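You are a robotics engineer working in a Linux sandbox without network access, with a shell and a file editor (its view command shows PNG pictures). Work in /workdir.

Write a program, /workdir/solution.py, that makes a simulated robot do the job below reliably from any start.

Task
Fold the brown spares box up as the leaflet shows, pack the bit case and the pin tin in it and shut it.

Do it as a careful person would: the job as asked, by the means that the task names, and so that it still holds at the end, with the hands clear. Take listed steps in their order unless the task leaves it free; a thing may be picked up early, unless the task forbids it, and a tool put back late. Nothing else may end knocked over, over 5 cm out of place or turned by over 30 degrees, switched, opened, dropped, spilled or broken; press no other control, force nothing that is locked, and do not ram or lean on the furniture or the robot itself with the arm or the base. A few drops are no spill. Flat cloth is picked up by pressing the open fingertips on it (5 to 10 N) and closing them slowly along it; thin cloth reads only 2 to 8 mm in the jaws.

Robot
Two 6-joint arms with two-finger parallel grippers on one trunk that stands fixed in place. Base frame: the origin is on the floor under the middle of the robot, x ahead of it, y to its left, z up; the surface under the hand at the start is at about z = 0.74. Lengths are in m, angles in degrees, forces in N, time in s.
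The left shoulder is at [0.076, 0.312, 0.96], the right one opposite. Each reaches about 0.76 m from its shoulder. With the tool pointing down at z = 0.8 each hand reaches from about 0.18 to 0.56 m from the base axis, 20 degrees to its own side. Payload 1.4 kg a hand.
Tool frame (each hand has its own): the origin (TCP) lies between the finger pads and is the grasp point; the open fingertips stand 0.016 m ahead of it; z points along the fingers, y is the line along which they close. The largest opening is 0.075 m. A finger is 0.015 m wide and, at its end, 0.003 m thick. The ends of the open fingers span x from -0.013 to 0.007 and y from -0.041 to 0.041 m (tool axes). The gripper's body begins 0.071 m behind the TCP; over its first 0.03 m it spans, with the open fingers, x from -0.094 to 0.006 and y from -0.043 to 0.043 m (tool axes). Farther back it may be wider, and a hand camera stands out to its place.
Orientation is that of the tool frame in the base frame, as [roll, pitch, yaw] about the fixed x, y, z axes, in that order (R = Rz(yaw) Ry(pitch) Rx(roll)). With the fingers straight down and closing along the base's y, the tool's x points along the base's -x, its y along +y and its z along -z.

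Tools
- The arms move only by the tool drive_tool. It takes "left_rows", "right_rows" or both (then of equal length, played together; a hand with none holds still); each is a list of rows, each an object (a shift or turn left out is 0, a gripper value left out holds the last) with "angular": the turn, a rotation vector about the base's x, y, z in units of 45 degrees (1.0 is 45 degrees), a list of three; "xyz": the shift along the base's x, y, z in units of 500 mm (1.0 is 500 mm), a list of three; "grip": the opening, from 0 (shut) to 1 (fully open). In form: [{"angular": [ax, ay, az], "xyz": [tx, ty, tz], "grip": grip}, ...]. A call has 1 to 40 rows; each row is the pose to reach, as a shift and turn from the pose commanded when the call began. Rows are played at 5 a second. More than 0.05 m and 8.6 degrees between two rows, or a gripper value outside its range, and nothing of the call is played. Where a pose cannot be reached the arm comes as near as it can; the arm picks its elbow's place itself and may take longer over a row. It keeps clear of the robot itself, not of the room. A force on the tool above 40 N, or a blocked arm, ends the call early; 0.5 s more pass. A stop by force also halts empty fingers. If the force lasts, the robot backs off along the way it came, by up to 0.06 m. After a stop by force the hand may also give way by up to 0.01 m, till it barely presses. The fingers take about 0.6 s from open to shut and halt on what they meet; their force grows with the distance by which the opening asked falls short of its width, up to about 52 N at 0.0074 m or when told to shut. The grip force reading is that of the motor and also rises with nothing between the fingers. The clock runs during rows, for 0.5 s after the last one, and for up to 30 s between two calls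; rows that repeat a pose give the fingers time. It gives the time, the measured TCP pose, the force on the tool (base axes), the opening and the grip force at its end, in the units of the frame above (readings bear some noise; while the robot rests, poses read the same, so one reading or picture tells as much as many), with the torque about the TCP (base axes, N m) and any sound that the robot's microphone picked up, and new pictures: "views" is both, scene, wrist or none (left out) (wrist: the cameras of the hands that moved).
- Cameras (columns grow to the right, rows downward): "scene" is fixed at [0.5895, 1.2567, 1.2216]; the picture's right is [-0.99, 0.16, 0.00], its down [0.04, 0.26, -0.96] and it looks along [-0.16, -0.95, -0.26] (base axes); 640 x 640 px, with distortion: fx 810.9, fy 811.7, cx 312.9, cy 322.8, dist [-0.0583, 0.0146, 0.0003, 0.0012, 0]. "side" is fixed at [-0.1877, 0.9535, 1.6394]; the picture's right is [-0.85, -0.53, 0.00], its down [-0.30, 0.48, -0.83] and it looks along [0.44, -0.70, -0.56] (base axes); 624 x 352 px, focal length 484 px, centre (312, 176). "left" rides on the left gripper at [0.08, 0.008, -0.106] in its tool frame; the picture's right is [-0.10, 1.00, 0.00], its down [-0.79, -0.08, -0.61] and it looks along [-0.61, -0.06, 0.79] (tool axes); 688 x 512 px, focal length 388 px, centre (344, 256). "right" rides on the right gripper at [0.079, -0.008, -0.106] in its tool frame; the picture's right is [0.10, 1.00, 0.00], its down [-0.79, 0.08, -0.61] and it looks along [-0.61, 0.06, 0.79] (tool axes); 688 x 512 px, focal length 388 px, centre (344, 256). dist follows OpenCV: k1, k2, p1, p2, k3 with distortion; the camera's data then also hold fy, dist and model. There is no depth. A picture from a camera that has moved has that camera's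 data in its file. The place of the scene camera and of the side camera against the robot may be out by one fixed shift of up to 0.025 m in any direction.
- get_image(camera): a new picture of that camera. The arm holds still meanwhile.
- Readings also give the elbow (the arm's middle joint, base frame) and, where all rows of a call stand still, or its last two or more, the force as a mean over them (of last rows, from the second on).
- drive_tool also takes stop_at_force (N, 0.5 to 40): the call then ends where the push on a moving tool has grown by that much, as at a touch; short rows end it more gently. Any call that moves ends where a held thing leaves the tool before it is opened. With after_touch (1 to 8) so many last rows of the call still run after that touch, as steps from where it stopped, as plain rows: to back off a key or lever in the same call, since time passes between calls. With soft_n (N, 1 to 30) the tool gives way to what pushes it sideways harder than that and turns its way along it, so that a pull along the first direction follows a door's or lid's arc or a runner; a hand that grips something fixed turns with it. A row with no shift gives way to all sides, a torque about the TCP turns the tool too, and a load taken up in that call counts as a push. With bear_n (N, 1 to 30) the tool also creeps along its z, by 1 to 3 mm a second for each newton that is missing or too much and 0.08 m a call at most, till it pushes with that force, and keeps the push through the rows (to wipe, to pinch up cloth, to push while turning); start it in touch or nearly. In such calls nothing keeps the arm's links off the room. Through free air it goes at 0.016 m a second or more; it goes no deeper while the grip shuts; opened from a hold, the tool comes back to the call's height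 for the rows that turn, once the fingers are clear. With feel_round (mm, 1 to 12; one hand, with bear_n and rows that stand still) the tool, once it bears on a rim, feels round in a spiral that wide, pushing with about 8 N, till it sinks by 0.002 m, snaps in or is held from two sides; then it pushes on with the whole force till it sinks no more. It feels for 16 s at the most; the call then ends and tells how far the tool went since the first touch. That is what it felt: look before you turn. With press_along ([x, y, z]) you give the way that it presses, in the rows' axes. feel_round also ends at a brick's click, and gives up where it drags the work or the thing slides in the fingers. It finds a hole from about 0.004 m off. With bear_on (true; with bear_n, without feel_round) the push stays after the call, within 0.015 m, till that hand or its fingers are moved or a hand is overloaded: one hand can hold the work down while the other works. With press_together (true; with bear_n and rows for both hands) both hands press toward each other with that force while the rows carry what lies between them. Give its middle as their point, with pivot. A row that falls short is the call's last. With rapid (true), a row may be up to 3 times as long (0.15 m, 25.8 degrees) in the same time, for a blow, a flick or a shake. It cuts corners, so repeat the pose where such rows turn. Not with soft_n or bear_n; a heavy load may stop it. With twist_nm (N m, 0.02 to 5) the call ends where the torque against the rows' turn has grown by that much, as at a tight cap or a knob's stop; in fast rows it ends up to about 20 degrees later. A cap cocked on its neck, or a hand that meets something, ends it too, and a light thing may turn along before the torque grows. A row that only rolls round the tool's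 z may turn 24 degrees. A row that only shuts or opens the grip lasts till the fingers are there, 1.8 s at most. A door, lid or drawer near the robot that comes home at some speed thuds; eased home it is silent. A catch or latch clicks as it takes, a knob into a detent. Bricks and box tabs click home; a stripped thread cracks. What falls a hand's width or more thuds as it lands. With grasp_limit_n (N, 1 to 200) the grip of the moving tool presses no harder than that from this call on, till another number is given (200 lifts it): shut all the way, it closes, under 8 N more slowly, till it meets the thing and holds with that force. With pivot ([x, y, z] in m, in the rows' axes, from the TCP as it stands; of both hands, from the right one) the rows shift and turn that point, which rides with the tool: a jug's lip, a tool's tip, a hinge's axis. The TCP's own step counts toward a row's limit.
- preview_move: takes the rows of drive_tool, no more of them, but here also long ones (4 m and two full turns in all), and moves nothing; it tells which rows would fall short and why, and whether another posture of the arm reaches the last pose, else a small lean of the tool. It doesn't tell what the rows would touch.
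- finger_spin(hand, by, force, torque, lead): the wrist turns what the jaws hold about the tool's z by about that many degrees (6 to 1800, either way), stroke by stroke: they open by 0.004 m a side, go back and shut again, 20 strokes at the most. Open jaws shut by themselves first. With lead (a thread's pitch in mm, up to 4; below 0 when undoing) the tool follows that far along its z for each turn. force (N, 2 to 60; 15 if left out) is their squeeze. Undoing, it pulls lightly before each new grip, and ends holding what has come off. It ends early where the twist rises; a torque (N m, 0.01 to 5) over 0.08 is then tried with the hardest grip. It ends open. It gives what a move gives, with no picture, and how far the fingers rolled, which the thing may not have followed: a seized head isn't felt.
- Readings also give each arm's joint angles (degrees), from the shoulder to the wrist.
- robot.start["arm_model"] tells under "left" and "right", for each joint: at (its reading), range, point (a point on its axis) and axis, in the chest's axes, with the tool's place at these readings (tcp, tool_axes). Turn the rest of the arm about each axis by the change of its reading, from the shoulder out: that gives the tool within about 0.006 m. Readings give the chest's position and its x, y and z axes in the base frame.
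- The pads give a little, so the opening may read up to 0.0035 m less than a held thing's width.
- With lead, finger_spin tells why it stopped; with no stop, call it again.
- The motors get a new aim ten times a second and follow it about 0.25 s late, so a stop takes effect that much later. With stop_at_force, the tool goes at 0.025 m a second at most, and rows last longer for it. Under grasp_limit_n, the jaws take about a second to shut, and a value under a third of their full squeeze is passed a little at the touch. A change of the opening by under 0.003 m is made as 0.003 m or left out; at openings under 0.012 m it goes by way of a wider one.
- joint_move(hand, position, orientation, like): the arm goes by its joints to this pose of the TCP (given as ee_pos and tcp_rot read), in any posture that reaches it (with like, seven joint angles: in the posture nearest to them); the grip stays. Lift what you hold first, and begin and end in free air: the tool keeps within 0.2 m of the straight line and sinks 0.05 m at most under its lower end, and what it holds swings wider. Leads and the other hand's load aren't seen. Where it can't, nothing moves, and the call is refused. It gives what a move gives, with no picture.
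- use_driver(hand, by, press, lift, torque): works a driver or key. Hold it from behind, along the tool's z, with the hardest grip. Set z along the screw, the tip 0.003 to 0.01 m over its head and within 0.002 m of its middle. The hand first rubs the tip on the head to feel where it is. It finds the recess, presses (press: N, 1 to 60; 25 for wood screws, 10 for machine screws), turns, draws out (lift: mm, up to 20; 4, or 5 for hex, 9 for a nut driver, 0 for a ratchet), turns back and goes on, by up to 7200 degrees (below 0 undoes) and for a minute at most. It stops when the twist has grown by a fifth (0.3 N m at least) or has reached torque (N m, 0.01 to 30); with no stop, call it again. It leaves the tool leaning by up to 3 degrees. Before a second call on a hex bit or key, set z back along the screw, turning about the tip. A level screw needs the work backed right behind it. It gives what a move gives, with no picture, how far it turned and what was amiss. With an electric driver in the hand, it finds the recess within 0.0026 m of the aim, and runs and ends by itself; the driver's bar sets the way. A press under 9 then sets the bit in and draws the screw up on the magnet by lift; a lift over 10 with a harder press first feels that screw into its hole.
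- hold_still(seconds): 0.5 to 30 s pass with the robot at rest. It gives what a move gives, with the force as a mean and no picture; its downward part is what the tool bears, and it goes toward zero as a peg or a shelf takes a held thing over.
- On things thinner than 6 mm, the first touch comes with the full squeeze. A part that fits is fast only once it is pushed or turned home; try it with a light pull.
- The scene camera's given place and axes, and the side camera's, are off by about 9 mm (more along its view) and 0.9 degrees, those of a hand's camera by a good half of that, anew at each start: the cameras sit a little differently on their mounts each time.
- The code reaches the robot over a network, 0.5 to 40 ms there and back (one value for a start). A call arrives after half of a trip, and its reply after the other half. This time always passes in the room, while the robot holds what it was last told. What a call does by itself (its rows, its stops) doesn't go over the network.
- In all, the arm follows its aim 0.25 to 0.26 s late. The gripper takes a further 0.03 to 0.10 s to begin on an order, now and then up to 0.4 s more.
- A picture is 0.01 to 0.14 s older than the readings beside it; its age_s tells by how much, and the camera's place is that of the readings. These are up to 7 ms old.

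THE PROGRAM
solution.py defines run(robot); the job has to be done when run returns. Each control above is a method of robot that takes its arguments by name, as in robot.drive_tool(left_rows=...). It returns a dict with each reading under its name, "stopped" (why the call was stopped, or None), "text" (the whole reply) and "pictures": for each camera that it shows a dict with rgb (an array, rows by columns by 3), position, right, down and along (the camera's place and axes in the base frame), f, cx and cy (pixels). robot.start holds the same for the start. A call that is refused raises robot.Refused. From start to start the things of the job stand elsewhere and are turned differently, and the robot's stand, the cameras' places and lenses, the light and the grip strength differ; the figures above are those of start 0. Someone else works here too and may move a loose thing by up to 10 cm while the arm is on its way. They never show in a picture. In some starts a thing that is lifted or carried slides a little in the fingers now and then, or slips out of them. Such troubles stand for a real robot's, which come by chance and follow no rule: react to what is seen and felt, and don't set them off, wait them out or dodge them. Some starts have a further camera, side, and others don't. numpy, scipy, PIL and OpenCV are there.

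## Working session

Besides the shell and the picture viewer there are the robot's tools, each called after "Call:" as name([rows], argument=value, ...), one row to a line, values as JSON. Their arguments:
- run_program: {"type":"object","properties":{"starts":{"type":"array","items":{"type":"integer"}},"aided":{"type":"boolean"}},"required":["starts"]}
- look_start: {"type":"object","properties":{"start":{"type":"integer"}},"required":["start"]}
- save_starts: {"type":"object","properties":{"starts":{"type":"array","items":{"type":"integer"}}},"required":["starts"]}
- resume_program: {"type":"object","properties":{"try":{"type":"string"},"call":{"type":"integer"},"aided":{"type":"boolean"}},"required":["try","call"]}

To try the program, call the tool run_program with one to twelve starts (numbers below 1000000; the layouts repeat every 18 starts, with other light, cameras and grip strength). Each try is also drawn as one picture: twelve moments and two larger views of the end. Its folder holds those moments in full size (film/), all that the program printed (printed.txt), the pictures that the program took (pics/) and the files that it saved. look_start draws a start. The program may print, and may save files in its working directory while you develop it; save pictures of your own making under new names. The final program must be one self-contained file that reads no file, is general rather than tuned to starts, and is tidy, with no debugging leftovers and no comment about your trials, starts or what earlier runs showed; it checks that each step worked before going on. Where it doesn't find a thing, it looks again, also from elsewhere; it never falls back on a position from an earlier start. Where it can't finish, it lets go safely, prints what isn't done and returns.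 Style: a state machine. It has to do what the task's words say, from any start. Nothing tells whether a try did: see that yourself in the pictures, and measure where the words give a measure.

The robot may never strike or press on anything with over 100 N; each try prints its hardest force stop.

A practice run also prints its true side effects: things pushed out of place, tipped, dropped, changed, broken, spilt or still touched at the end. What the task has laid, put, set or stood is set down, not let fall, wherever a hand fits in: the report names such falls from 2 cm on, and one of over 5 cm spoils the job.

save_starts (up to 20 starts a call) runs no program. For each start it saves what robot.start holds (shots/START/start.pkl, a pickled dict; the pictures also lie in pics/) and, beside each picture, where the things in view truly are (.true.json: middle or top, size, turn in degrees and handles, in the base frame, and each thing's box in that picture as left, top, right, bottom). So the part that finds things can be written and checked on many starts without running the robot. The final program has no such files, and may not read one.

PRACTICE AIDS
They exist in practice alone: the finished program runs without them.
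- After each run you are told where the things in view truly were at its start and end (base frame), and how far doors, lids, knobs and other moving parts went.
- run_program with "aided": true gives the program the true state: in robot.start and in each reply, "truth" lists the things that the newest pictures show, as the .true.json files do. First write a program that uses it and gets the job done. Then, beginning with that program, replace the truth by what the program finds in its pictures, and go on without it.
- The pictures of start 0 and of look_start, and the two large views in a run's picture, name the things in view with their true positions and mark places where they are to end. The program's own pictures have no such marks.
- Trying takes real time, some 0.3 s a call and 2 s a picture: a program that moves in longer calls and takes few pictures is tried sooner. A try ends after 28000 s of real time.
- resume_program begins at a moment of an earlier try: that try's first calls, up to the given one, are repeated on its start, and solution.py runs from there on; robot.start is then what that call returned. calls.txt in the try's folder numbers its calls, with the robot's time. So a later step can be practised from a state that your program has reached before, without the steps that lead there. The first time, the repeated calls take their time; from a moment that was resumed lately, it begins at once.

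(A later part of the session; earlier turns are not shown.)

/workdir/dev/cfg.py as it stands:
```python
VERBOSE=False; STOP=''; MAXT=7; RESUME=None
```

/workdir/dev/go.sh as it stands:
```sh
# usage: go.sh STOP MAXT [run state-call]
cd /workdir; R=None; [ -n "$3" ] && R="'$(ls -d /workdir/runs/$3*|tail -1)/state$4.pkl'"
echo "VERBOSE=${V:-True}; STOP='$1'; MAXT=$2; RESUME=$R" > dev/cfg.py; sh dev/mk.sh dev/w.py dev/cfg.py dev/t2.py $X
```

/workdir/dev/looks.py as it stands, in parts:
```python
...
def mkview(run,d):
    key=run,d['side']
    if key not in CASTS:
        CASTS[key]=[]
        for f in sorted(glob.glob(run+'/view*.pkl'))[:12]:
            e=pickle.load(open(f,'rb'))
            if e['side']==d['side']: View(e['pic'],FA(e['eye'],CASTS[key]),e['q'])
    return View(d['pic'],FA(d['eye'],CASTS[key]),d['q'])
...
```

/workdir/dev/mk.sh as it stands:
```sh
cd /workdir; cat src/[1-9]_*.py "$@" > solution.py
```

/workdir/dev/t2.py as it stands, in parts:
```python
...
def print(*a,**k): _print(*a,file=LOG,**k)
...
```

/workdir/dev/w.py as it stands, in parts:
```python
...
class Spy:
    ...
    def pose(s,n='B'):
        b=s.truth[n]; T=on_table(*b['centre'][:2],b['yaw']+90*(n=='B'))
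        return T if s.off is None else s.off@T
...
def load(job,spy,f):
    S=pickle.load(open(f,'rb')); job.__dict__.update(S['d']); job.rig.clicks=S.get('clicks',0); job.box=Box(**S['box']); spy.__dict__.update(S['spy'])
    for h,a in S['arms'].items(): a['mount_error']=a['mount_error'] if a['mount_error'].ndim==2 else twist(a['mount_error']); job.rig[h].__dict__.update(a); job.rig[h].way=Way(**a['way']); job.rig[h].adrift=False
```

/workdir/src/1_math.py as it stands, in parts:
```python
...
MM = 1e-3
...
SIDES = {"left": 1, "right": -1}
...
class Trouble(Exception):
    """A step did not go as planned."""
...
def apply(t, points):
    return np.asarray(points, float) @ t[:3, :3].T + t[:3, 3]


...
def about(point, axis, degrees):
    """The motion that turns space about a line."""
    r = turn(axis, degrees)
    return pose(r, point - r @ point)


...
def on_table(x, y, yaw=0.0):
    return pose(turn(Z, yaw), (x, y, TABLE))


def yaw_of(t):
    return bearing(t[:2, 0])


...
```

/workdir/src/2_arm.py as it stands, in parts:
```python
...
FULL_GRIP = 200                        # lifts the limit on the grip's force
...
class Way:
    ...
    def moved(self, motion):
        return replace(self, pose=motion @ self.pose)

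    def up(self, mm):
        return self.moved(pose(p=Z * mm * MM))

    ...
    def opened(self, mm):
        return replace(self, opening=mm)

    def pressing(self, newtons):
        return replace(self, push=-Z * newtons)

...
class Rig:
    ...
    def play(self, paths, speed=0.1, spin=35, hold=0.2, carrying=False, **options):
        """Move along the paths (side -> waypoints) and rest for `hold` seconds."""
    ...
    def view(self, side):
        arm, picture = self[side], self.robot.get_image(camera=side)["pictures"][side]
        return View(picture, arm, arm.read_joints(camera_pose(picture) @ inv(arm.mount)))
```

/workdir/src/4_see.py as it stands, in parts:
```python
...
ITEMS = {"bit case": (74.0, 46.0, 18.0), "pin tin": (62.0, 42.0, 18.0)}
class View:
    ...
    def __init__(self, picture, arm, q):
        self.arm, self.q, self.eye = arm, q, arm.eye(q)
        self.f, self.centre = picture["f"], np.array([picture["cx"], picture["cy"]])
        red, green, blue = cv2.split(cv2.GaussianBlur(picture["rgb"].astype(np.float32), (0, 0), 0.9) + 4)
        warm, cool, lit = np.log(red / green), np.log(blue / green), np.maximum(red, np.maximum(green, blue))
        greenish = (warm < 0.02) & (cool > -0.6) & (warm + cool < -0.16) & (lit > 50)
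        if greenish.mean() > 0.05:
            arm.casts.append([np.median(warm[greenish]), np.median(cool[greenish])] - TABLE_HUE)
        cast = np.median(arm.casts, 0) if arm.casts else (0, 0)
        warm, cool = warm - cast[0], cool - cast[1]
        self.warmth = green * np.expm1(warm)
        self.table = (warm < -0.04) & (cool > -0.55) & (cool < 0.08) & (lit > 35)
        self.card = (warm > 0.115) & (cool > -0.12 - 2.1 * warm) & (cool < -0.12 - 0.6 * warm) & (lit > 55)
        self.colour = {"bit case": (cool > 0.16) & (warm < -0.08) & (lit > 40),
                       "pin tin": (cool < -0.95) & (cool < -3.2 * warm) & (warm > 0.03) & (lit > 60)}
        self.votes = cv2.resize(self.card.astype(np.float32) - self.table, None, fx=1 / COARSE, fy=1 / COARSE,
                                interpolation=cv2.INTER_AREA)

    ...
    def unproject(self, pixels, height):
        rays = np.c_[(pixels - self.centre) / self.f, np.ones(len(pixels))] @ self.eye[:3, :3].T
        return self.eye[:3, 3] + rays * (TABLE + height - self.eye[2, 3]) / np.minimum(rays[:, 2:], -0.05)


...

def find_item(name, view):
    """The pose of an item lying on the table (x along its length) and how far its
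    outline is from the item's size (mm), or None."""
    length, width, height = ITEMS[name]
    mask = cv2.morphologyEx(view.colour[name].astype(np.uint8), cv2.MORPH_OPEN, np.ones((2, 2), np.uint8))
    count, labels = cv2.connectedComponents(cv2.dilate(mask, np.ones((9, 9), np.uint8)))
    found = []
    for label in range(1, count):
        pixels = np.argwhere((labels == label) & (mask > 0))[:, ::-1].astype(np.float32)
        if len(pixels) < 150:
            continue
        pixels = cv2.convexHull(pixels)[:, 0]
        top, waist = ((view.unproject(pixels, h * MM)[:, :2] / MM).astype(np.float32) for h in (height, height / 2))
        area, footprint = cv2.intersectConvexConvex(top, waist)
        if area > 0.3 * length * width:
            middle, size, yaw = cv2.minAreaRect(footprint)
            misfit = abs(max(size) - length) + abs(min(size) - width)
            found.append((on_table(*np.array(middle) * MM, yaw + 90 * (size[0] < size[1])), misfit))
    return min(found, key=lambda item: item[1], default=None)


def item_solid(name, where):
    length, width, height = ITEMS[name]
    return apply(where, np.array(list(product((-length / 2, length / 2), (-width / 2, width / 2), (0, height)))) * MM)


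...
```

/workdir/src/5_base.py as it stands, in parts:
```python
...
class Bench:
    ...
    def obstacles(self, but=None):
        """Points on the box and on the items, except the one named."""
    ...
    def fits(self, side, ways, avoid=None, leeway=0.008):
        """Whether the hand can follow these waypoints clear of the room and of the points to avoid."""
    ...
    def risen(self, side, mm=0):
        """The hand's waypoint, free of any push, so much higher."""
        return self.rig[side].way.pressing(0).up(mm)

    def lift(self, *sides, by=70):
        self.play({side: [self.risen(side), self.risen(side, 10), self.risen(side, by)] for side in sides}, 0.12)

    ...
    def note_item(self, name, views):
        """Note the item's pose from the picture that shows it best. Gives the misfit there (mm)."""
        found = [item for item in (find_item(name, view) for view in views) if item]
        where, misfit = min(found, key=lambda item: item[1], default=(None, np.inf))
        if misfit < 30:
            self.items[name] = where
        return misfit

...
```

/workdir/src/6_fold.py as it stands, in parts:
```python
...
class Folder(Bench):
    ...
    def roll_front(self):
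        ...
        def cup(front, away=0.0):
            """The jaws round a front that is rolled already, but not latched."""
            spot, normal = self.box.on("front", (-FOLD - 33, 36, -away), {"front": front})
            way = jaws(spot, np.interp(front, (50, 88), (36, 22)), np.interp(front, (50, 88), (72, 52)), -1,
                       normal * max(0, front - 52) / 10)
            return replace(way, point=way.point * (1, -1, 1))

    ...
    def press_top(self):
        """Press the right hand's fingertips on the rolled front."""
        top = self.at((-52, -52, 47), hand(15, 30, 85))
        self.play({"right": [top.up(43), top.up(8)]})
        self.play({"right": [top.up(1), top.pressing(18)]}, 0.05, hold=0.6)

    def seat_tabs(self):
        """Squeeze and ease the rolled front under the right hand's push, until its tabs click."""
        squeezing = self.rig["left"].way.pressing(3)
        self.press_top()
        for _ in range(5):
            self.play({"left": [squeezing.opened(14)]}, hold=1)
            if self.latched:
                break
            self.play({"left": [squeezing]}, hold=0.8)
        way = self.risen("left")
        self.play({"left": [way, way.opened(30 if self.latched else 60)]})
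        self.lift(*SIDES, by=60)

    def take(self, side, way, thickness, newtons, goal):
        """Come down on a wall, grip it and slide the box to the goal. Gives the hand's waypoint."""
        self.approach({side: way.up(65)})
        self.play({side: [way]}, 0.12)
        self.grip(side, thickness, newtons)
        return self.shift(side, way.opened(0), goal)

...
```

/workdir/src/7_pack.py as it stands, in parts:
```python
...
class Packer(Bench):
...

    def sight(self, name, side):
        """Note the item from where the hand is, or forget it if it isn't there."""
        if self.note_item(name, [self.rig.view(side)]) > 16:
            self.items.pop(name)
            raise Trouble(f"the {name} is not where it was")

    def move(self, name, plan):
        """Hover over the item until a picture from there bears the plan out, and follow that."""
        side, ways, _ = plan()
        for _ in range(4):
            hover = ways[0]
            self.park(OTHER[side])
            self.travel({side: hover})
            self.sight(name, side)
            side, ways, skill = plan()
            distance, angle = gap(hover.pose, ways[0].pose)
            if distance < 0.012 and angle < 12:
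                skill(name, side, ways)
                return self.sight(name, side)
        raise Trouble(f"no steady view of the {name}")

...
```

```bash
cd /workdir; sed -n '/roll the front/,$p' runs/094_start22/log.txt | cut -c1-175 | head -70
```

```text
roll the front over until its tabs click
  #205 r [ 23.5 -94.6  16.8] F[-1 -1 -1] w2.0/51  box[6 -1 0]
  #206 r [ 11.7 -93.1  15.2] F[-5 -2 11] w2.0/51 rs=89 box[-4 -3 1]
   refine 208 1.0
  #208 t=411 saw [392.3  74.3] 0.9 box[-2 -2 0] rs=92/89 front=50/49 
  #211 l [-63.7  36.5  78.9] F[-2  1 -1] w0.0/37 fw=90 iw=2 lfe=89 rfe=90 wt=3 box[-1 -2 -1] t1
  #212 l [-46.5  36.   84.7] F[-2  0  2] w50.0/0 iw=11 lfe=92 rfe=96 wt=14 box[0 -1 -2]
  #213 l [-25.2  35.8  59.3] F[ 1 -2  6] w50.4/1 fw=91 iw=34 lfe=98 ls=79 rfe=101 wt=41 box[0 -1 -2]
  #214 l [-62.6  35.1  22.5] F[-2  1  3] w33.2/1 fw=87 iw=80 lfe=89 ls=86 rfe=89 wt=59 box[1 -1 -2]
  #215 l [-62.6  33.6  17.3] F[1 0 5] w8.6/36 fw=90 iw=113 ls=88 wt=67 box[0 -1 -1]
  #219 r [-53.7 -55.1  45.5] F[-1  0 19] w0.0/37  box[0 -1 -1]
  #220 l [-62.4  34.2  14.1] F[1 0 1] w13.6/0 iw=105 wt=71 box[0 -1 -1]
  #221 l [-63.3  34.2  14. ] F[-1  1  3] w8.4/51 iw=110 box[0 -1 -1]
  #222 l [-63.7  35.   13.7] F[1 0 2] w14.4/1 iw=105 box[0 -1 -1]
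  #223 l [-64.2  35.1  13.6] F[1 0 3] w8.4/51 iw=109 box[0 0 -1]
  #224 l [-63.7  36.3  11.5] F[ 0 -1  1] w14.4/0 iw=105 box[-1 0 0]
  #225 l [-64.4  36.1  11.6] F[2 0 0] w8.4/51 iw=109 box[-1 0 0]
  #226 l [-64.5  36.4  11.5] F[-1  0  0] w14.4/0 iw=105 box[-1 0 0]
  #227 l [-64.6  36.2  11.5] F[-1  0  1] w8.4/52 iw=109 box[-1 0 0]
  #228 l [-64.7  36.8  11.3] F[0 0 1] w14.4/0 iw=106 box[-1 0 0]
  #229 l [-64.6  36.6  11.2] F[1 0 1] w8.4/51 iw=111 wt=69 box[-1 0 0] t1
  #230 iw=96 wt=75 box[-1 0 0]
  #231 fw=52 iw=66 lfe=86 ls=78 rfe=87 rs=78 wt=42 box[-1 2 1]
   refine 478 0.91
  #234 t=463 saw [391.4  78.6] 1.9 box[0 -2 0] front=48/52 top=101/42 inner=-0/66 ls=76/78 rs=82/78 
== #234 t=463 real=616 bc [ 308.5 -250.5] err[ 2.  -1.9] -0 pt [349.6 371.3] err[1.4 2.9] -0
roll the front over until its tabs click
  #238 rs=81 box[-1 1 0]
  #239 r [ 15.5 -94.6  18.1] F[0 2 1] w2.0/51  box[1 -0 -1]
  #240 r [ 13.6 -88.4  16.7] F[-1 -1 12] w2.0/52 rs=86 box[-2 3 1]
   refine 223 1.0
  #242 t=475 saw [394.   80.8] 0.7 box[-1 -2 1] rs=90/87 front=48/52 
  #245 l [-16.8  39.   53. ] F[-5  0  1] w52.2/1 fw=82 iw=60 lfe=104 rfe=89 wt=37 box[1 -2 -0]
  #246 l [-58.6  38.1  31.3] F[-4  3 14] w39.6/51 fw=87 iw=122 lfe=96 ls=87 rfe=101 rs=90 wt=-4 box[2 -2 -1]
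  #247 l [-49.3  35.8  29.8] F[ 0  5 18] w37.4/40 iw=128 lfe=89 ls=85 rfe=97 wt=-6 box[2 -2 -1]
  #248 fw=91 iw=122 ls=87 rfe=90 wt=57 box[3 -2 -0] t1
  #251 r [-52.8 -54.3  46.2] F[-1  0 18] w0.0/39  box[3 -2 -0] t1
  #252 l [-59.4  34.9  14.4] F[1 0 0] w14.2/0 iw=107 rs=88 wt=64 box[3 -2 -0]
  #253 l [-60.5  35.4  14.3] F[0 1 3] w8.4/41 iw=112 wt=68 box[3 -3 -0] t1
  #254 l [-59.7  35.5  14.1] F[0 0 0] w14.6/1 iw=103 wt=69 box[3 -2 -0]
  #255 l [-60.9  35.7  12.8] F[0 1 2] w8.4/51 iw=110 box[3 -2 -0] t1
  #256 l [-60.4  35.9  12. ] F[1 1 0] w14.4/1 iw=103 wt=71 box[3 -2 -0]
  #257 l [-61.5  35.9  12. ] F[0 0 1] w8.4/51 iw=109 box[3 -2 -0] t1
  #258 l [-63.5  37.8  10.9] F[1 0 1] w14.4/1 iw=108 box[2 -1 1]
  #259 l [-62.6  37.6  10.8] F[1 1 0] w8.4/51  box[2 -1 1] t1
  #260 l [-64.4  38.8  10.6] F[1 1 0] w14.6/0  box[2 -1 1]
  #261 l [-63.9  38.5  10.7] F[0 0 0] w8.4/50 iw=110 wt=70 box[1 -1 2] t1
  #262 fw=89 iw=74 wt=72 box[1 -1 2]
  #263 fw=53 iw=72 lfe=85 ls=79 rfe=86 rs=79 wt=39 box[-0 -0 2]
   refine 464 0.96
  #266 t=523 saw [394.2  84.8] 2.5 box[-1 -4 -0] front=47/53 top=102/39 inner=0/72 ls=79/79 rs=83/79 
== #266 t=523 real=738 bc [ 308.5 -250.5] err[ 2.  -1.9] -0 pt [349.6 371.3] err[1.4 2.9] -0
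roll the front over until its tabs click
  #270 rs=82 box[-1 -1 -0]
  #271 r [  12.1 -101.7   16.1] F[3 2 1] w2.0/51  box[0 -7 -2]
  #272 r [ 14.3 -89.4  14.3] F[-1 -1 11] w2.0/51 rs=87 box[-0 1 0]
   refine 217 0.99
  #274 t=535 saw [394.6  77.3] 0.3 box[-0 -1 -0] rs=92/87 front=48/52 
  #277 l [-16.5  39.6  53. ] F[-3  1  0] w52.8/1 fw=81 iw=66 lfe=102 rfe=89 wt=35 box[1 0 -1]
  #278 >> stopped in row 7 (left hand): the held thing left the tool; the commanded pose is now the measured one []
  #278 l [-60.9  37.9  17.3] F[1 0 1] w33.6/2 fw=87 iw=108 lfe=89 ls=87 box[2 0 -1]
  #279 l [-61.8  36.2  14.1] F[ 1 -1  1] w8.4/34 fw=91 iw=122 wt=58 box[2 0 -0]
  #283 r [-54.9 -60.2  47.8] F[1 2 8] w0.0/39 wt=59 box[-0 0 -0]
  #284 l [-62.1  35.7  13.3] F[2 0 2] w14.4/1 iw=114 box[-0 0 -0]
  #285 l [-63.3  35.7  13.1] F[0 0 2] w8.4/50 iw=118 wt=61 box[1 0 -0]
  #286 l [-62.1  35.2  12.7] F[ 0 -1  1] w14.4/1 iw=111 box[-0 0 -0]
  #287 l [-63.   35.6  12.4] F[1 0 1] w8.6/20 iw=117 wt=63 box[1 -1 -0] t1
  #288 l [-61.5  35.6  12.6] F[1 0 1] w13.8/1 iw=111 box[1 -1 -0]
  #289 l [-62.4  35.6  12.4] F[0 1 2] w8.4/51 iw=116 box[1 -1 -1] t1
  #290 l [-62.4  35.8  12.1] F[1 1 1] w14.4/1 iw=110 box[-0 0 -0]
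```

```bash
cd /workdir; for r in 094_start54 094_start44 092_start33 090_start11; do echo $r; sed -n '/^roll the front/,/^fold the back/p' runs/$r/log.txt | cut -c1-135 | grep -v refine; done
```

```text
094_start54
roll the front over until its tabs click
  #204 rs=81 box[0 3 -0]
  #205 r [ 23.8 -97.5  18.6] F[-1  0  1] w2.0/52  box[7 0 1]
  #206 r [ 12.3 -91.5  16.6] F[-2 -1 12] w2.0/52 rs=88 box[-3 4 1]
  #208 t=410 saw [392.2  76.8] 0.6 box[-0 2 0] rs=92/88 front=51/50 
  #211 l [-64.6  36.5  77. ] F[-2  0  0] w0.0/36 fw=88 iw=2 lfe=89 rfe=90 box[-0 2 0] t1
  #212 l [-50.8  39.   79.5] F[-1  1  2] w49.6/0 fw=91 iw=8 lfe=92 rfe=94 wt=10 box[3 4 -1]
  #213 l [-28.4  38.3  53.6] F[-1 -1  6] w49.6/0 iw=22 lfe=99 ls=83 rfe=105 wt=59 box[3 4 -1]
  #214 l [-59.5  37.4  24.8] F[-1  1  6] w30.9/1 iw=52 lfe=94 ls=88 rfe=94 wt=82 box[3 4 -1]
  #215 l [-59.4  35.2  20.8] F[ 1  1 10] w8.5/52 iw=111 lfe=90 rfe=90 wt=69 box[3 3 -1]
  #219 r [-53.8 -53.9  45.7] F[ 0  0 19] w0.0/39  box[4 4 -1] t1
  #220 l [-58.2  34.8  14.6] F[1 0 0] w14.6/0 fw=89 iw=101 wt=72 box[4 4 -1]
  #221 l [-59.7  35.2  14.4] F[1 0 3] w8.5/52 iw=108 box[4 4 -1] t1
  #222 l [-62.2  36.3  11.9] F[ 1 -1  0] w14.6/1 iw=99 wt=80 box[3 4 0]
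  #223 >> None ['heard: click, click']
  #223 l [-61.9  36.4  12. ] F[1 1 1] w8.5/52  box[2 5 0] t1
  #224 l [-64.2  37.7  10.9] F[0 1 1] w13.6/0  box[1 5 1]
  #229 t=452 saw [394.6  82.5] 1.2 box[-2 -0 0] front=89/89 top=85/81 inner=95/98 ls=90/89 rs=91/89 
== #229 t=452 real=610 bc [ 653.2 -209. ] err[-20.8  -8.3] 67 pt [347.8 371.3] err[3.8 2. ] -0
put the box in place
  #235 l [-70.4 112.1  22.9] F[ 2 -1  0] w2.0/52  box[-51 23 6]
  #240 t=473 saw [343.7 103.6] 7.2 box[-1 1 0]  
== #240 t=473 real=641 bc [ 653.2 -209. ] err[-20.8  -8.3] 67 pt [347.8 371.3] err[3.8 2. ] -0
fold the back up
094_start44
roll the front over until its tabs click
  #249 rs=84 box[1 -3 -1]
  #250 r [ 21.  -95.   15.6] F[-1  0  1] w2.2/53  box[5 -4 0]
  #251 r [ 11.5 -92.6  13.8] F[-2 -4 14] w2.2/53 rs=88 box[-3 -3 0]
  #253 t=476 saw [394.7  73.3] 0.1 box[-3 -2 0] rs=94/88 front=50/49 
  #256 l [-64.8  35.3  78.4] F[-1  0 -1] w0.0/41 fw=90 iw=2 lfe=90 wt=3 box[-3 -2 0] t1
  #257 l [-49.   36.8  82.8] F[-2  1  2] w49.4/0 iw=10 lfe=93 rfe=99 wt=13 box[0 -1 -1]
  #258 l [-26.5  36.9  55.4] F[ 1 -1  5] w49.9/1 iw=25 lfe=99 ls=82 rfe=102 wt=57 box[0 -1 -1]
  #259 l [-61.1  36.   23.9] F[-1  2  7] w31.9/2 iw=48 lfe=93 ls=89 rfe=93 wt=87 box[0 -1 -1]
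  #260 l [-61.2  34.6  19.9] F[1 0 7] w8.6/35 iw=111 lfe=90 rfe=90 wt=69 box[0 -1 -1]
  #264 r [-52.9 -52.8  47.1] F[ 2 -1 20] w0.0/39  box[0 -1 -1]
  #265 l [-61.4  35.6  15. ] F[1 1 1] w13.7/0 iw=105 wt=71 box[0 -1 -1]
  #266 l [-62.1  35.9  14.6] F[0 1 4] w8.4/53 iw=108 box[0 -1 -1] t1
  #267 >> None ['heard: click, click']
  #267 l [-63.3  37.2  12.9] F[1 0 0] w14.4/1 iw=98 wt=81 box[0 -1 -1]
  #272 t=514 saw [396.3  75.6] -0.9 box[-2 -3 0] front=90/89 top=85/81 inner=95/98 ls=93/89 rs=93/89 
== #272 t=514 real=661 bc [ 397.9 -303.8] err[ -1.6 -10.4] 1 pt [268.7 368.6] err[ 3.3 -5.6] 1
put the box in place
  #277 ls=92 box[-3 -2 0]
  #278 l [-76.6 115.6  24.8] F[ 0 -1  0] w2.2/53  box[-55 25 8] t1
  #283 t=535 saw [343.1 103.3] 6.9 box[-2 -2 0]  
== #283 t=535 real=693 bc [ 397.5 -305.7] err[-1.1 -8.5] 1 pt [268.7 368.6] err[ 3.3 -5.6] 1
fold the back up
092_start33
roll the front over until its tabs click
  #204 rs=82 box[1 -1 0]
  #205 r [ 25.4 -89.9  16.4] F[-1  0  1] w2.0/54  box[10 3 1]
  #206 r [ 12.8 -93.   14.3] F[ 0  0 11] w2.0/53 rs=88 box[-2 -2 1]
  #208 t=405 saw [393.7  73.1] 0.7 box[-0 -0 1] rs=90/88 front=50/49 
  #211 l [-65.3  36.8  76.3] F[-2  1  0] w0.0/41 fw=88 iw=2 lfe=89 wt=2 box[-0 1 -0] t1
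  #212 l [-49.   37.7  82.2] F[-2  1  2] w49.9/0 fw=91 iw=9 lfe=92 rfe=98 wt=12 box[3 2 -1]
  #213 l [-26.8  37.3  56.3] F[ 0 -1  5] w50.2/0 iw=25 lfe=100 ls=81 rfe=106 wt=52 box[3 2 -1]
  #214 l [-60.8  36.6  23.5] F[ 1 -1  4] w33.1/3 fw=89 iw=47 lfe=91 ls=89 rfe=91 wt=88 box[3 2 -1]
  #215 l [-60.6  34.9  20.4] F[0 1 8] w8.7/46 iw=109 lfe=90 rfe=90 wt=71 box[3 2 -1]
  #219 r [-54.4 -53.4  46.1] F[ 0  0 19] w0.0/41  box[3 2 -0] t1
  #220 >> None ['heard: click, click']
  #220 l [-61.6  36.7  14.3] F[0 0 1] w13.6/0 iw=97 wt=82 box[3 2 -0]
  #225 t=439 saw [396.9  75.1] -0.1 box[-1 -0 1] front=90/89 top=85/82 inner=95/97 ls=88/89 rs=91/89 
== #225 t=439 real=526 bc [ 569.6 -147.9] err[ 4.1 -3.4] -1 pt [349.  371.9] err[-1.7 -2.1] -0
put the box in place
  #231 l [-75.3 119.7  24.9] F[2 0 2] w2.0/54  box[-53 29 8] t1
  #236 t=459 saw [344.5 103.7] 7.5 box[-0 1 -0]  
== #236 t=459 real=549 bc [ 569.6 -147.9] err[ 4.1 -3.4] -1 pt [349.  371.9] err[-1.7 -2.1] -0
fold the back up
090_start11
roll the front over until its tabs click
  #263 rs=81 box[0 -2 1]
  #264 r [ 24.4 -97.5  17.5] F[1 3 0] w2.2/53  box[3 -5 3]
  #265 r [ 13.9 -93.5  15.2] F[-1 -1 11] w2.2/53 rs=88 box[-3 -1 0]
  #267 t=518 saw [392.8  72.4] 0.7 box[-0 2 -0] rs=91/88 front=48/48 
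  #270 l [-64.6  37.1  77. ] F[0 0 0] w0.0/41 fw=89 iw=2 lfe=89 wt=2 box[1 1 -0] t1
  #271 l [-51.1  39.3  80.3] F[-3  0  1] w49.5/0 fw=91 iw=8 lfe=92 rfe=98 wt=9 box[4 3 -2]
  #272 l [-27.3  40.2  55.6] F[ 0 -1  6] w49.7/1 iw=23 lfe=99 ls=82 rfe=108 wt=56 box[4 3 -2]
  #273 l [-58.4  37.7  22.4] F[-1  0  6] w33.0/1 iw=51 lfe=93 ls=88 rfe=93 wt=84 box[4 3 -2]
  #274 l [-59.2  36.5  19.3] F[2 0 7] w8.8/53 iw=110 lfe=90 rfe=90 wt=70 box[4 3 -2]
  #278 r [-52.8 -55.3  49.1] F[-1 -1 21] w0.0/39  box[5 4 -1] t1
  #279 l [-61.8  37.7  12.4] F[1 0 1] w14.5/0 iw=108 box[4 4 -0]
  #280 l [-61.6  37.9  12.4] F[2 0 4] w8.6/53 wt=72 box[3 5 -0] t1
  #281 >> None ['heard: click, click']
  #281 l [-62.3  38.1  12.2] F[1 0 0] w14.5/0 fw=89 iw=98 wt=81 box[3 5 -0]
  #286 t=557 saw [395.6  79.6] 0.7 box[-0 -2 -0] front=89/89 top=85/81 inner=95/98 ls=90/89 rs=90/89 
== #286 t=557 real=762 bc [ 618.9 -189.3] err[ 2.1 -1.9] 0 pt [346.6 370.6] err[-2.5  2.9] 0
put the box in place
  #292 l [-73.5 115.   23.9] F[0 0 0] w2.2/53  box[-53 25 6]
  #297 t=578 saw [342.5 104. ] 7.0 box[0 0 -1]  
== #297 t=578 real=786 bc [ 618.9 -189.3] err[ 2.1 -1.9] 0 pt [346.6 370.6] err[-2.5  2.9] 0
fold the back up
```

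```bash
cd /workdir; for r in 094_start54 094_start44; do echo $r; grep -v -E '^  #[0-9]* ([lr] \[|[a-z]*=| *box)|refine|^==' runs/$r/log.txt | cut -c1-150; done; ls runs/094_start22/ | head -30; ls runs/094_start22/pics | wc -l
```

```text
094_start54
find the blank
cal rms 1.08 mean 0.83 18 [-2.6 -4.7  0. ] [-0.  -0.1 -0.7  3.   0.8 -1.4] [ 1.1 -2.1 -0.7] [-2.7 -1.5  5.1] [ 0.  -0.4  0.1  1.8  1.  -0.1] [-0.7  2.
off [-8.5  1.2] 0.7
move the pin tin out of the way
put the box in place
put the box in place
lift the left side
fold the left side up
lift the right side
  #115 >> stopped in row 3 (right hand): the force on the tool passed its limit at 40 N (the readings are from after the stop); the commanded pose is 
  trouble: stopped in row 3 (right hand): the force on the tool passed its limit at 40 N (the readings are from after the stop); the commanded pose is
lift the right side
fold the right side up
fold the left ears in
fold the right ears in
fold the front up
roll the front over until its tabs click
  #223 >> None ['heard: click, click']
put the box in place
fold the back up
crease the lid
fold the left wing in
fold the right wing in
fold the flap in
  #320 >> None ['left hand out of reach, approached as far as the arm can: row 20 (row 20: joint 4 at its end (1 is at the shoulder); short by 0.006 m
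pack the bit case
  trouble: the bit case is not where it was
find the bit case
pack the bit case
pack the bit case
pack the pin tin
shut the lid
The box is folded, packed and shut.
094_start44
find the blank
  #33 >> None ["left hand out of reach, approached as far as the arm can: row 6 (row 6: the arm would meet the robot's body; short by 0.007 m and 8.0 
  trouble: the left hand fell short
find the blank
cal rms 0.95 mean 0.72 18 [ 5.4 -3.1 -4.1] [-0.  -0.3 -0.  -1.4  0.2  0.7] [-0.4 -0.9  1.2] [-0.2  1.6 -3.2] [-0.1 -0.3  0.1 -1.3 -0.5 -0.7] [-0.   0.
off [ 3.7 -2.4] 0.3
move the bit case out of the way
move the pin tin out of the way
put the box in place
put the box in place
lift the left side
lift the left side
fold the left side up
lift the right side
fold the right side up
fold the left ears in
fold the right ears in
fold the front up
roll the front over until its tabs click
  #267 >> None ['heard: click, click']
put the box in place
fold the back up
crease the lid
fold the left wing in
fold the right wing in
fold the flap in
pack the bit case
pack the pin tin
  trouble: the pin tin is not where it was
find the pin tin
pack the pin tin
  trouble: the pin tin is not where it was
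find the pin tin
pack the pin tin
  trouble: the pin tin is not where it was
find the pin tin
pack the pin tin
  trouble: the pin tin is not where it was
calls.txt
film
film.png
log.txt
pics
printed.txt
solution.py
state104.pkl
state114.pkl
state124.pkl
state134.pkl
state144.pkl
state163.pkl
state182.pkl
state200.pkl
state234.pkl
state266.pkl
state298.pkl
state311.pkl
state322.pkl
state323.pkl
state53.pkl
state69.pkl
state79.pkl
state91.pkl
view002.pkl
view003.pkl
view005.pkl
view006.pkl
view009.pkl
172
```

```bash
cd /workdir; sed -n '/^pack the pin tin/,$p' runs/094_start44/log.txt | cut -c1-165 | grep -v refine | head -24; ls runs/094_start44/view*.pkl | tail -32 | tr '\n' ' ' | sed 's/runs.094_start44.//g'; sed -n '/^lift the right side/,/^fold the right side/p' runs/094_start54/log.txt | cut -c1-165; cat dev/mont.py
```

```text
pack the pin tin
  trouble: the pin tin is not where it was
  #397 t=778 saw [340.7 103.2] 6.0 box[-0 -2 0]  
== #397 t=778 real=1050 bc [348.9  62.2] err[-1.9  1.5] 0
find the pin tin
  #406 t=788 saw [341.9 103.9] 6.2 box[-2 -2 0]  
== #406 t=788 real=1061 bc [349.7  64.3] err[-2.9 -0.5] 2 pt [268.5 368.7] err[ 3.5 -5.5] -0
pack the pin tin
  trouble: the pin tin is not where it was
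  #417 t=804 saw [340.5 103.2] 5.9 box[-0 -2 0]  
== #417 t=804 real=1073 bc [348.6  62.5] err[-1.7  1.2] 1
find the pin tin
  #426 t=813 saw [342.2 103.8] 6.3 box[-2 -2 -0]  
== #426 t=813 real=1084 bc [349.9  64.3] err[-3.2 -0.4] 0 pt [268.3 368.8] err[ 3.7 -5.3] -1
pack the pin tin
  trouble: the pin tin is not where it was
  #437 t=829 saw [340.6 103.2] 5.9 box[-0 -2 0]  
== #437 t=829 real=1098 bc [348.8  61.8] err[-1.8  1.9] 1
find the pin tin
  #446 t=838 saw [342.1 104. ] 6.3 box[-2 -2 0]  
== #446 t=838 real=1109 bc [349.9  64.4] err[-3.2 -0.5] 1 pt [268.6 368.8] err[ 3.5 -5.6] -1
pack the pin tin
  trouble: the pin tin is not where it was
view373.pkl view383.pkl view385.pkl view386.pkl view389.pkl view396.pkl view397.pkl view399.pkl view400.pkl view402.pkl view403.pkl view405.pkl view406.pkl view409.pkl view416.pkl view417.pkl view419.pkl view420.pkl view422.pkl view423.pkl view425.pkl view426.pkl view429.pkl view436.pkl view437.pkl view439.pkl view440.pkl view442.pkl view443.pkl view445.pkl view446.pkl view449.pkl lift the right side
  #114 r [ -0.2 -68.3  -1. ] F[-2  3 22] w74.5/0  box[-1 1 0]
  #115 >> stopped in row 3 (right hand): the force on the tool passed its limit at 40 N (the readings are from after the stop); the commanded pose is now the measure
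  #115 r [ -2.4 -62.7   5.9] F[0 0 0] w67.7/0  box[-1 4 0]
  trouble: stopped in row 3 (right hand): the force on the tool passed its limit at 40 N (the readings are from after the stop); the commanded pose is now the measur
   refine 476 0.93
  #124 t=202 saw [384.5  79.9] 0.0 box[0 -1 1] rs=3/1 
== #124 t=202 real=232 bc [ 653.2 -209. ] err[-20.8  -8.3] 67 pt [347.8 371.3] err[3.8 2. ] -0
lift the right side
  #128 r [ -0.8 -68.6  -1.9] F[ 0  5 22] w74.5/0  box[0 -1 1]
  #129 r [ -1.5 -68.1  -0.8] F[-2 -2 22] w72.1/13 rs=3 box[0 -2 1]
  #130 r [ -0.9 -72.2  -1.7] F[ 1 -1 19] w52.4/7 rs=38 box[0 -2 1]
  #131 rs=17 box[0 -1 1]
   refine 473 0.93
  #134 t=223 saw [384.6  80.2] -0.1 box[0 -1 1] rs=19/17 
== #134 t=223 real=257 bc [ 653.2 -209. ] err[-20.8  -8.3] 67 pt [347.8 371.3] err[3.8 2. ] -0
fold the right side up
import sys,glob,cv2,numpy as np
# usage: mont.py run pattern first last cols scale [x0 y0 x1 y1]
run=sorted(glob.glob(f'/workdir/runs/{sys.argv[1]}*'))[-1] if sys.argv[1]!='-' else sorted(glob.glob('/workdir/runs/*'))[-1]
fs=sorted(glob.glob(f'{run}/{sys.argv[2]}'))
fs=eval(f'fs[{sys.argv[3]}]') if ':' in sys.argv[3] else [fs[int(i)] for i in sys.argv[3].split(',')]
cols=int(sys.argv[4]); sc=float(sys.argv[5]); ims=[]
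for f in fs:
    im=cv2.imread(f)
    if len(sys.argv)>6: x0,y0,x1,y1=map(int,sys.argv[6:10]); im=im[y0:y1,x0:x1]
    im=cv2.resize(im,None,fx=sc,fy=sc,interpolation=cv2.INTER_CUBIC if sc>1 else cv2.INTER_AREA)
    cv2.putText(im,f.split('/')[-1][:-4],(3,14),0,0.5,(0,0,255),1); ims.append(im)
h=max(i.shape[0] for i in ims); w=max(i.shape[1] for i in ims); W=np.zeros((h*((len(ims)+cols-1)//cols),w*cols,3),'u1')
for i,im in enumerate(ims): W[i//cols*h:i//cols*h+im.shape[0],i%cols*w:i%cols*w+im.shape[1]]=im
cv2.imwrite('/tmp/v.png',W)
```

```bash
cd /workdir; cat > dev/it.py <<'E'
# item views: it.py RUN name n...
import sys; A=sys.argv[1:]; __name__='x'; exec(open('/workdir/dev/looks.py').read())
np.set_printoptions(linewidth=200,suppress=True,precision=1)
run=glob.glob(f'/workdir/runs/{A[0]}*')[0]; name={'b':'bit case','p':'pin tin'}[A[1]]; ims=[]
for n in A[2:]:
    d=pickle.load(open(f'{run}/view{int(n):03d}.pkl','rb')); v=mkview(run,d); f=find_item(name,v); t=d['truth'].get(name)
    print(n,d['side'],f and (f[0][:2,3]*1e3,round(yaw_of(f[0])),round(f[1],1)),t and (apply(d['off'],t['centre'])*1e3,t['yaw']))
    im=d['pic']['rgb'][...,::-1].copy(); m=im.copy(); m[v.colour[name]]=(255,0,255); ims.append(np.vstack([im,m]))
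cv2.imwrite('/tmp/v.png',cv2.resize(np.hstack(ims),None,fx=min(1,1.9/len(ims)),fy=min(1,1.9/len(ims)),interpolation=cv2.INTER_AREA))
E
python3 dev/it.py 094_start44 p 389 399 409
```

```text
389 left (array([263.5, 378. ]), 28, 29.3) (array([265.2, 363.1, 749. ]), 117.0)
399 left (array([268.5, 368.7]), 117, 4.5) (array([265.2, 363.1, 749. ]), 117.0)
409 left (array([263.1, 379.5]), 28, 30.2) (array([265.2, 363.1, 749. ]), 117.0)
```

View /tmp/v.png

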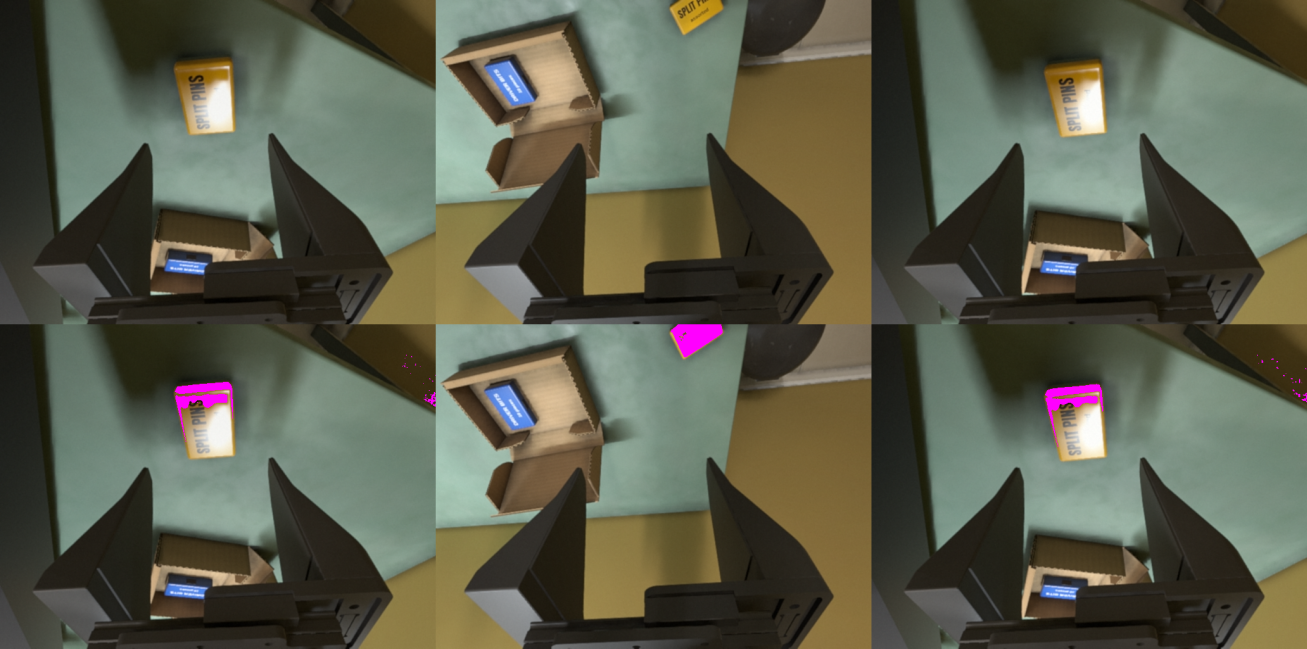

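```bash
cd /workdir; python3 - <<'E'
p='src/4_see.py'; s=open(p).read()
s=s.replace('''        self.votes = cv2.resize''','''        self.glare = ~self.table & (lit > np.median(lit[greenish] if greenish.any() else lit)) | (lit > 240)
        self.votes = cv2.resize''',1)
old=s[s.index("def find_item"):s.index("def item_solid")]
new='''def patches(colour, glare):
    """The outlines (pixels) of a colour's patches, each without and with the glare that adjoins it."""
    for mask in (colour, colour | glare):
        mask = cv2.morphologyEx(mask.astype(np.uint8), cv2.MORPH_OPEN, np.ones((2, 2), np.uint8))
        labels = cv2.connectedComponents(cv2.dilate(mask, np.ones((9, 9), np.uint8)))[1] * mask
        for label in 1 + np.flatnonzero(np.bincount(labels[colour])[1:] >= 150):
            yield cv2.convexHull(np.argwhere(labels == label)[:, ::-1].astype(np.float32))[:, 0]


def find_item(name, view):
    """The pose of an item lying on the table (x along its length) and how far its
    outline is from the item's size (mm), or None."""
    length, width, height = ITEMS[name]
    found = []
    for pixels in patches(view.colour[name], view.glare):
        top, waist = ((view.unproject(pixels, h * MM)[:, :2] / MM).astype(np.float32) for h in (height, height / 2))
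        area, overlap = cv2.intersectConvexConvex(top, waist)
        if area > 0.3 * length * width:
            middle, size, yaw = cv2.minAreaRect(overlap)
            misfit = abs(max(size) - length) + abs(min(size) - width)
            found.append((on_table(*np.array(middle) * MM, yaw + 90 * (size[0] < size[1])), misfit))
    return min(found, key=lambda item: item[1], default=None)


'''
s=s.replace(old,new); open(p,'w').write(s)

p='src/7_pack.py'; s=open(p).read()
old=s[s.index("    def sight(self"):s.index("    def move(self")]
new='''    def sight(self, name, side):
        """Note the item from where the hand is or else from either side of there; forget it if it isn't seen."""
        way, avoid = self.risen(side), self.obstacles()
        misfit = self.note_item(name, [self.rig.view(side)])
        for turned in (60, -60):
            path = [way, way.up(30), way.up(30).moved(about(way.pose[:3, 3], Z, turned))]
            if misfit > 16 and self.fits(side, path, avoid):
                self.play({side: path}, hold=0.4)
                misfit = self.note_item(name, [self.rig.view(side)])
                self.play({side: path[::-1]})
        if misfit > 16:
            self.items.pop(name)
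            raise Trouble(f"the {name} is not where it was")

'''
s=s.replace(old,new); open(p,'w').write(s)

p='src/6_fold.py'; s=open(p).read()
old=s[s.index("    def seat_tabs(self"):s.index("    def take(self")]
new='''    def seat_tabs(self):
        """Slacken the grip on the rolled front under the right hand's push, until its tabs slip home and click."""
        squeezing = self.rig["left"].way.pressing(5)
        self.press_top()
        for opening, newtons in ((0, 24), (0, 15), (0, 10), (0, 6), (14, FULL_GRIP), (0, FULL_GRIP)) * 3:
            self.play({"left": [squeezing.opened(opening)]}, hold=1, grasp_limit_n=newtons)
            if self.latched:
                break
        way = self.risen("left")
        self.play({"left": [way, way.opened(30 if self.latched else 60)]}, grasp_limit_n=FULL_GRIP)
        self.lift(*SIDES, by=60)

'''
s=s.replace(old,new); open(p,'w').write(s)
E
python3 dev/it.py 094_start44 p 389 399 409; python3 dev/it.py 094_start54 b 3 5 6; V=True sh dev/go.sh 'put the box|fold the back' 1 094_start22 200
```

```text
389 left (array([269.8, 365.7]), 117, 0.8) (array([265.2, 363.1, 749. ]), 117.0)
399 left (array([269.5, 367.8]), 117, 1.0) (array([265.2, 363.1, 749. ]), 117.0)
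409 left (array([269.8, 366.8]), 116, 0.8) (array([265.2, 363.1, 749. ]), 117.0)Traceback (most recent call last):
  File "/workdir/dev/it.py", line 7, in <module>
    print(n,d['side'],f and (f[0][:2,3]*1e3,round(yaw_of(f[0])),round(f[1],1)),t and (apply(d['off'],t['centre'])*1e3,t['yaw']))
                                                                                      ~~~~~^^^^^^^^^^^^^^^^^^^^^^
  File "<string>", line 87, in apply
TypeError: 'NoneType' object is not subscriptable
```

Call:
resume_program(try="094_start22", call=200, aided=true)

```text
start 22: the program ran to its end; ended at 449 s after 27 calls; force stops 0; side effects: none; picture: runs/095_start22/film.png
truly, at the start (base frame, m): brown spares box middle [0.465, -0.073, 0.741], turned -85.0 degrees; bit case middle [0.621, -0.22, 0.749], turned -168.0 degrees; brown spares box inside top [0.466, -0.073, 0.743], turned -85.0 degrees; pin tin middle [0.529, 0.251, 0.749], turned -38.0 degrees; brown spares box left front ear middle [0.37, 0.031, 0.741], turned to -0.0 degrees (shut 90.0, open 0.0); brown spares box left side middle [0.454, 0.039, 0.741], turned to 0.0 degrees (shut 90.0, open 0.0); brown spares box inner wall middle [0.333, -0.085, 0.741], turned to 0.0 degrees (shut 90.0, open 0.0); brown spares box wall top middle [0.357, -0.083, 0.741], turned to -0.0 degrees (shut 90.0, open 0.0); brown spares box front wall middle [0.382, -0.081, 0.741], turned to -0.0 degrees (shut 90.0, open 0.0); brown spares box left back ear middle [0.537, 0.046, 0.741], turned to 0.0 degrees (shut 90.0, open 0.0); box leaflet middle [0.626, -0.512, 0.873], turned -91.0 degrees; brown spares box back wall middle [0.548, -0.066, 0.741], turned to -0.0 degrees (shut 90.0, open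 0.0); brown spares box right front ear middle [0.39, -0.194, 0.741], turned to -0.0 degrees (shut 90.0, open 0.0); brown spares box left lid wing middle [0.619, 0.044, 0.741], turned to 0.0 degrees (shut 90.0, open 0.0); brown spares box right side middle [0.475, -0.186, 0.741], turned to 0.0 degrees (shut 90.0, open 0.0); brown spares box lid middle [0.625, -0.059, 0.741], turned to -0.0 degrees (shut 90.0, open 0.0)
truly, at the end (base frame, m): brown spares box middle [0.395, 0.077, 0.742], turned -91.0 degrees; bit case middle [0.306, -0.251, 0.749], turned 111.0 degrees; brown spares box inside top [0.397, 0.077, 0.743], turned -91.0 degrees; pin tin middle [0.351, 0.37, 0.749], turned 13.0 degrees; brown spares box right side middle [0.394, -0.015, 0.763], turned to 88.6 degrees (shut 90.0, open 0.0); brown spares box left side middle [0.396, 0.169, 0.763], turned to 88.6 degrees (shut 90.0, open 0.0); brown spares box right front ear middle [0.336, 0.012, 0.764], turned to 89.5 degrees (shut 90.0, open 0.0); brown spares box left front ear middle [0.338, 0.142, 0.764], turned to 89.5 degrees (shut 90.0, open 0.0); brown spares box right back ear middle [0.453, 0.008, 0.764], turned to 89.7 degrees (shut 90.0, open 0.0); brown spares box left back ear middle [0.454, 0.144, 0.764], turned to 91.3 degrees (shut 90.0, open 0.0); brown spares box wall top middle [0.337, 0.077, 0.785], turned to 81.1 degrees (shut 90.0, open 0.0); brown spares box inner wall middle [0.341, 0.077, 0.764], turned to 97.9 degrees (shut 90.0, open 0.0); brown spares box front wall middle [0.334, 0.077, 0.763], turned to 89.4 degrees (shut 90.0, open 0.0); brown spares box back wall middle [0.479, 0.076, 0.742], turned to -0.2 degrees (shut 90.0, open 0.0); brown spares box right lid wing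 middle [0.558, -0.028, 0.742], turned to 0.4 degrees (shut 90.0, open 0.0); brown spares box left lid wing middle [0.56, 0.178, 0.742], turned to 0.0 degrees (shut 90.0, open 0.0)
truly, parts that move: brown spares box left front ear turns from 90 (shut) to 0 (open) degrees: -0 at the start, -1.7 to 152.3 on the way, 89.5 at the end; brown spares box left side turns from 90 (shut) to 0 (open) degrees: 0 at the start, -0.3 to 135.1 on the way, 88.6 at the end; brown spares box inner wall turns from 90 (shut) to 0 (open) degrees: 0 at the start, 0 to 110.2 on the way, 97.9 at the end; brown spares box wall top turns from 90 (shut) to 0 (open) degrees: -0 at the start, -0 to 87 on the way, 81.1 at the end; brown spares box front wall turns from 90 (shut) to 0 (open) degrees: -0 at the start, -0 to 91.1 on the way, 89.4 at the end; brown spares box left back ear turns from 90 (shut) to 0 (open) degrees: 0 at the start, -1.7 to 162.1 on the way, 91.3 at the end; brown spares box back wall turns from 90 (shut) to 0 (open) degrees: -0 at the start, -0.5 to 0.8 on the way, -0.2 at the end; brown spares box right front ear turns from 90 (shut) to 0 (open) degrees: -0 at the start, -2.5 to 155.2 on the way, 89.5 at the end
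calls 227 real 94 troubles 0 == #227 t=449 real=94 bc [ 308.5 -250.5] err[ 2.  -1.9] -0 pt [346.4 379.3] err[ 0.  11.4] 2
```

```bash
cd /workdir; cat runs/095*/log.txt | cut -c1-150 | grep -v refine; nproc
```

```text
== #200 t=399 real=0 bc [ 308.5 -250.5] err[ 2.  -1.9] -0 pt [349.6 371.3] err[1.4 2.9] -0
roll the front over until its tabs click
  #201 r [ 16.6 -95.5  82.3] F[ 0 -1  2] w30.0/0  box[-0 -2 0]
  #203 r [ 15.5 -94.8  17.8] F[0 0 1] w30.0/0  box[-0 -2 0]
  #204 r [ 15.4 -94.9  17.9] F[ 0 -1  0] w2.0/51  box[-0 -2 0]
  #205 r [ 23.8 -94.5  17.8] F[-2 -1  1] w2.0/51  box[6 0 1]
  #206 r [ 12.8 -93.5  16.4] F[-3  0 11] w2.0/51 rs=88 box[-3 -3 1]
  #208 t=411 saw [393.1  75. ] 0.9 box[-1 -2 0] rs=92/88 front=50/49 
  #209 l [-136.2   35.   101.3] F[ 1 -1 -1] w0.0/38  box[-1 -2 0]
  #210 l [-124.3   36.1   43. ] F[0 0 0] w0.0/38  box[-1 -2 0]
  #211 l [-63.7  37.2  78.1] F[-3 -1  0] w0.0/37 fw=89 iw=2 lfe=89 rfe=90 wt=3 box[-0 -1 -1] t1
  #212 l [-45.9  36.5  84.9] F[-1  1  1] w50.0/0 fw=91 iw=11 lfe=93 rfe=97 wt=13 box[2 -1 -2]
  #213 l [-25.2  36.   59.2] F[0 0 5] w50.4/1 iw=30 lfe=98 ls=80 rfe=102 wt=44 box[2 -1 -2]
  #214 l [-61.4  35.9  23.8] F[-2  0  5] w31.0/2 iw=48 lfe=93 ls=89 rfe=93 wt=87 box[2 -1 -2]
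  #215 l [-61.   33.5  19.5] F[2 0 8] w8.6/51 iw=110 lfe=90 rfe=90 wt=70 box[2 -1 -2]
  #216 r [ 13.6 -91.2  16.9] F[ 1  0 -1] w30.0/0  box[2 -1 -2]
  #217 r [ 14.7 -92.8  85.8] F[-1  0 -1] w30.0/0  box[2 -1 -2]
  #218 r [-51.5 -52.2  55.9] F[ 0 -1 -1] w0.0/37  box[3 -1 -2]
  #219 r [-52.8 -55.5  45.4] F[ 0  0 19] w0.0/37  box[3 -1 -2] t1
  #220 l [-61.3  33.6  19. ] F[0 1 7] w8.8/27 iw=109 wt=72 box[3 -1 -2] t1
  #221 l [-61.6  33.4  18.3] F[1 0 6] w9.0/17 iw=102 wt=79 box[3 -1 -2] t1
  #222 >> None ['heard: click, click']
  #222 l [-61.5  33.5  18. ] F[-1  1  7] w9.2/11 iw=100 wt=80 box[3 -1 -2] t1
  #223 l [-62.4  34.4  15.1] F[-1  0  1] w30.4/0 fw=90 iw=98 box[2 0 -2]
  #224 l [-64.2  37.   72.6] F[ 0 -1  0] w30.4/0 r [-53.3 -53.  106.3] F[ 3  2 -1] w0.0/37  box[2 0 -2]
  #227 t=449 saw [395.6  77.6] -0.0 box[-1 -2 -1] front=90/89 top=85/81 inner=95/98 ls=88/89 rs=92/89 
== #227 t=449 real=94 bc [ 308.5 -250.5] err[ 2.  -1.9] -0 pt [346.4 379.3] err[ 0.  11.4] 2
2
```

```bash
cd /workdir; sed -n '/#298 t=/,$p' runs/094_start22/log.txt | cut -c1-150; sed -n '298,312p' runs/094_start22/calls.txt | cut -c1-220; sed -i 's/np.interp(front, (50, 88), (72, 52))/np.interp(front, (50, 88), (72, 40))/' src/6_fold.py; V=True sh dev/go.sh 'put the box|fold the back' 2 094_start22 234
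```

```text
  #298 t=587 saw [393.3  80.7] 1.7 box[-1 -2 -0] front=45/52 top=102/36 inner=0/73 ls=78/78 rs=83/78 
== #298 t=587 real=843 bc [ 308.5 -250.5] err[ 2.  -1.9] -0 pt [349.6 371.3] err[1.4 2.9] -0
roll the front over until its tabs click
  trouble: the right hand has missed the card
   refine 467 0.89
  #311 t=606 saw [393.  80.] 1.2 box[-0 -2 0] front=46/52 top=102/36 inner=-0/73 ls=77/78 rs=80/78 
== #311 t=606 real=863 bc [ 308.5 -250.5] err[ 2.  -1.9] -0 pt [349.6 371.3] err[1.4 2.9] -0
put the box in place
  #317 l [-15.5  90.2  23.3] F[2 0 1] w2.0/51  box[-7 -6 -1]
   refine 467 0.94
  #322 t=625 saw [386.3  76.9] 0.4 box[0 -4 -0]  
== #322 t=625 real=878 bc [ 308.5 -250.5] err[ 2.  -1.9] -0 pt [349.6 371.3] err[1.4 2.9] -0
== #323 t=629 real=880 bc [ 308.5 -250.5] err[ 2.  -1.9] -0 pt [349.6 371.3] err[1.4 2.9] -0
Not done: roll the front over until its tabs click; fold the back up; crease the lid; fold the left wing in; fold the right wing in; fold the flap in;
298 587.2 s get_image
299 591.3 s drive_tool
300 591.4 s get_image
301 592.7 s drive_tool
302 594.6 s drive_tool
303 595.4 s joint_move
304 596.7 s drive_tool
305 598.6 s drive_tool
306 599.4 s joint_move
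307 600.7 s drive_tool
308 602.6 s drive_tool
309 606.0 s drive_tool
310 606.0 s get_image
311 606.1 s get_image
312 610.3 s drive_tool
```

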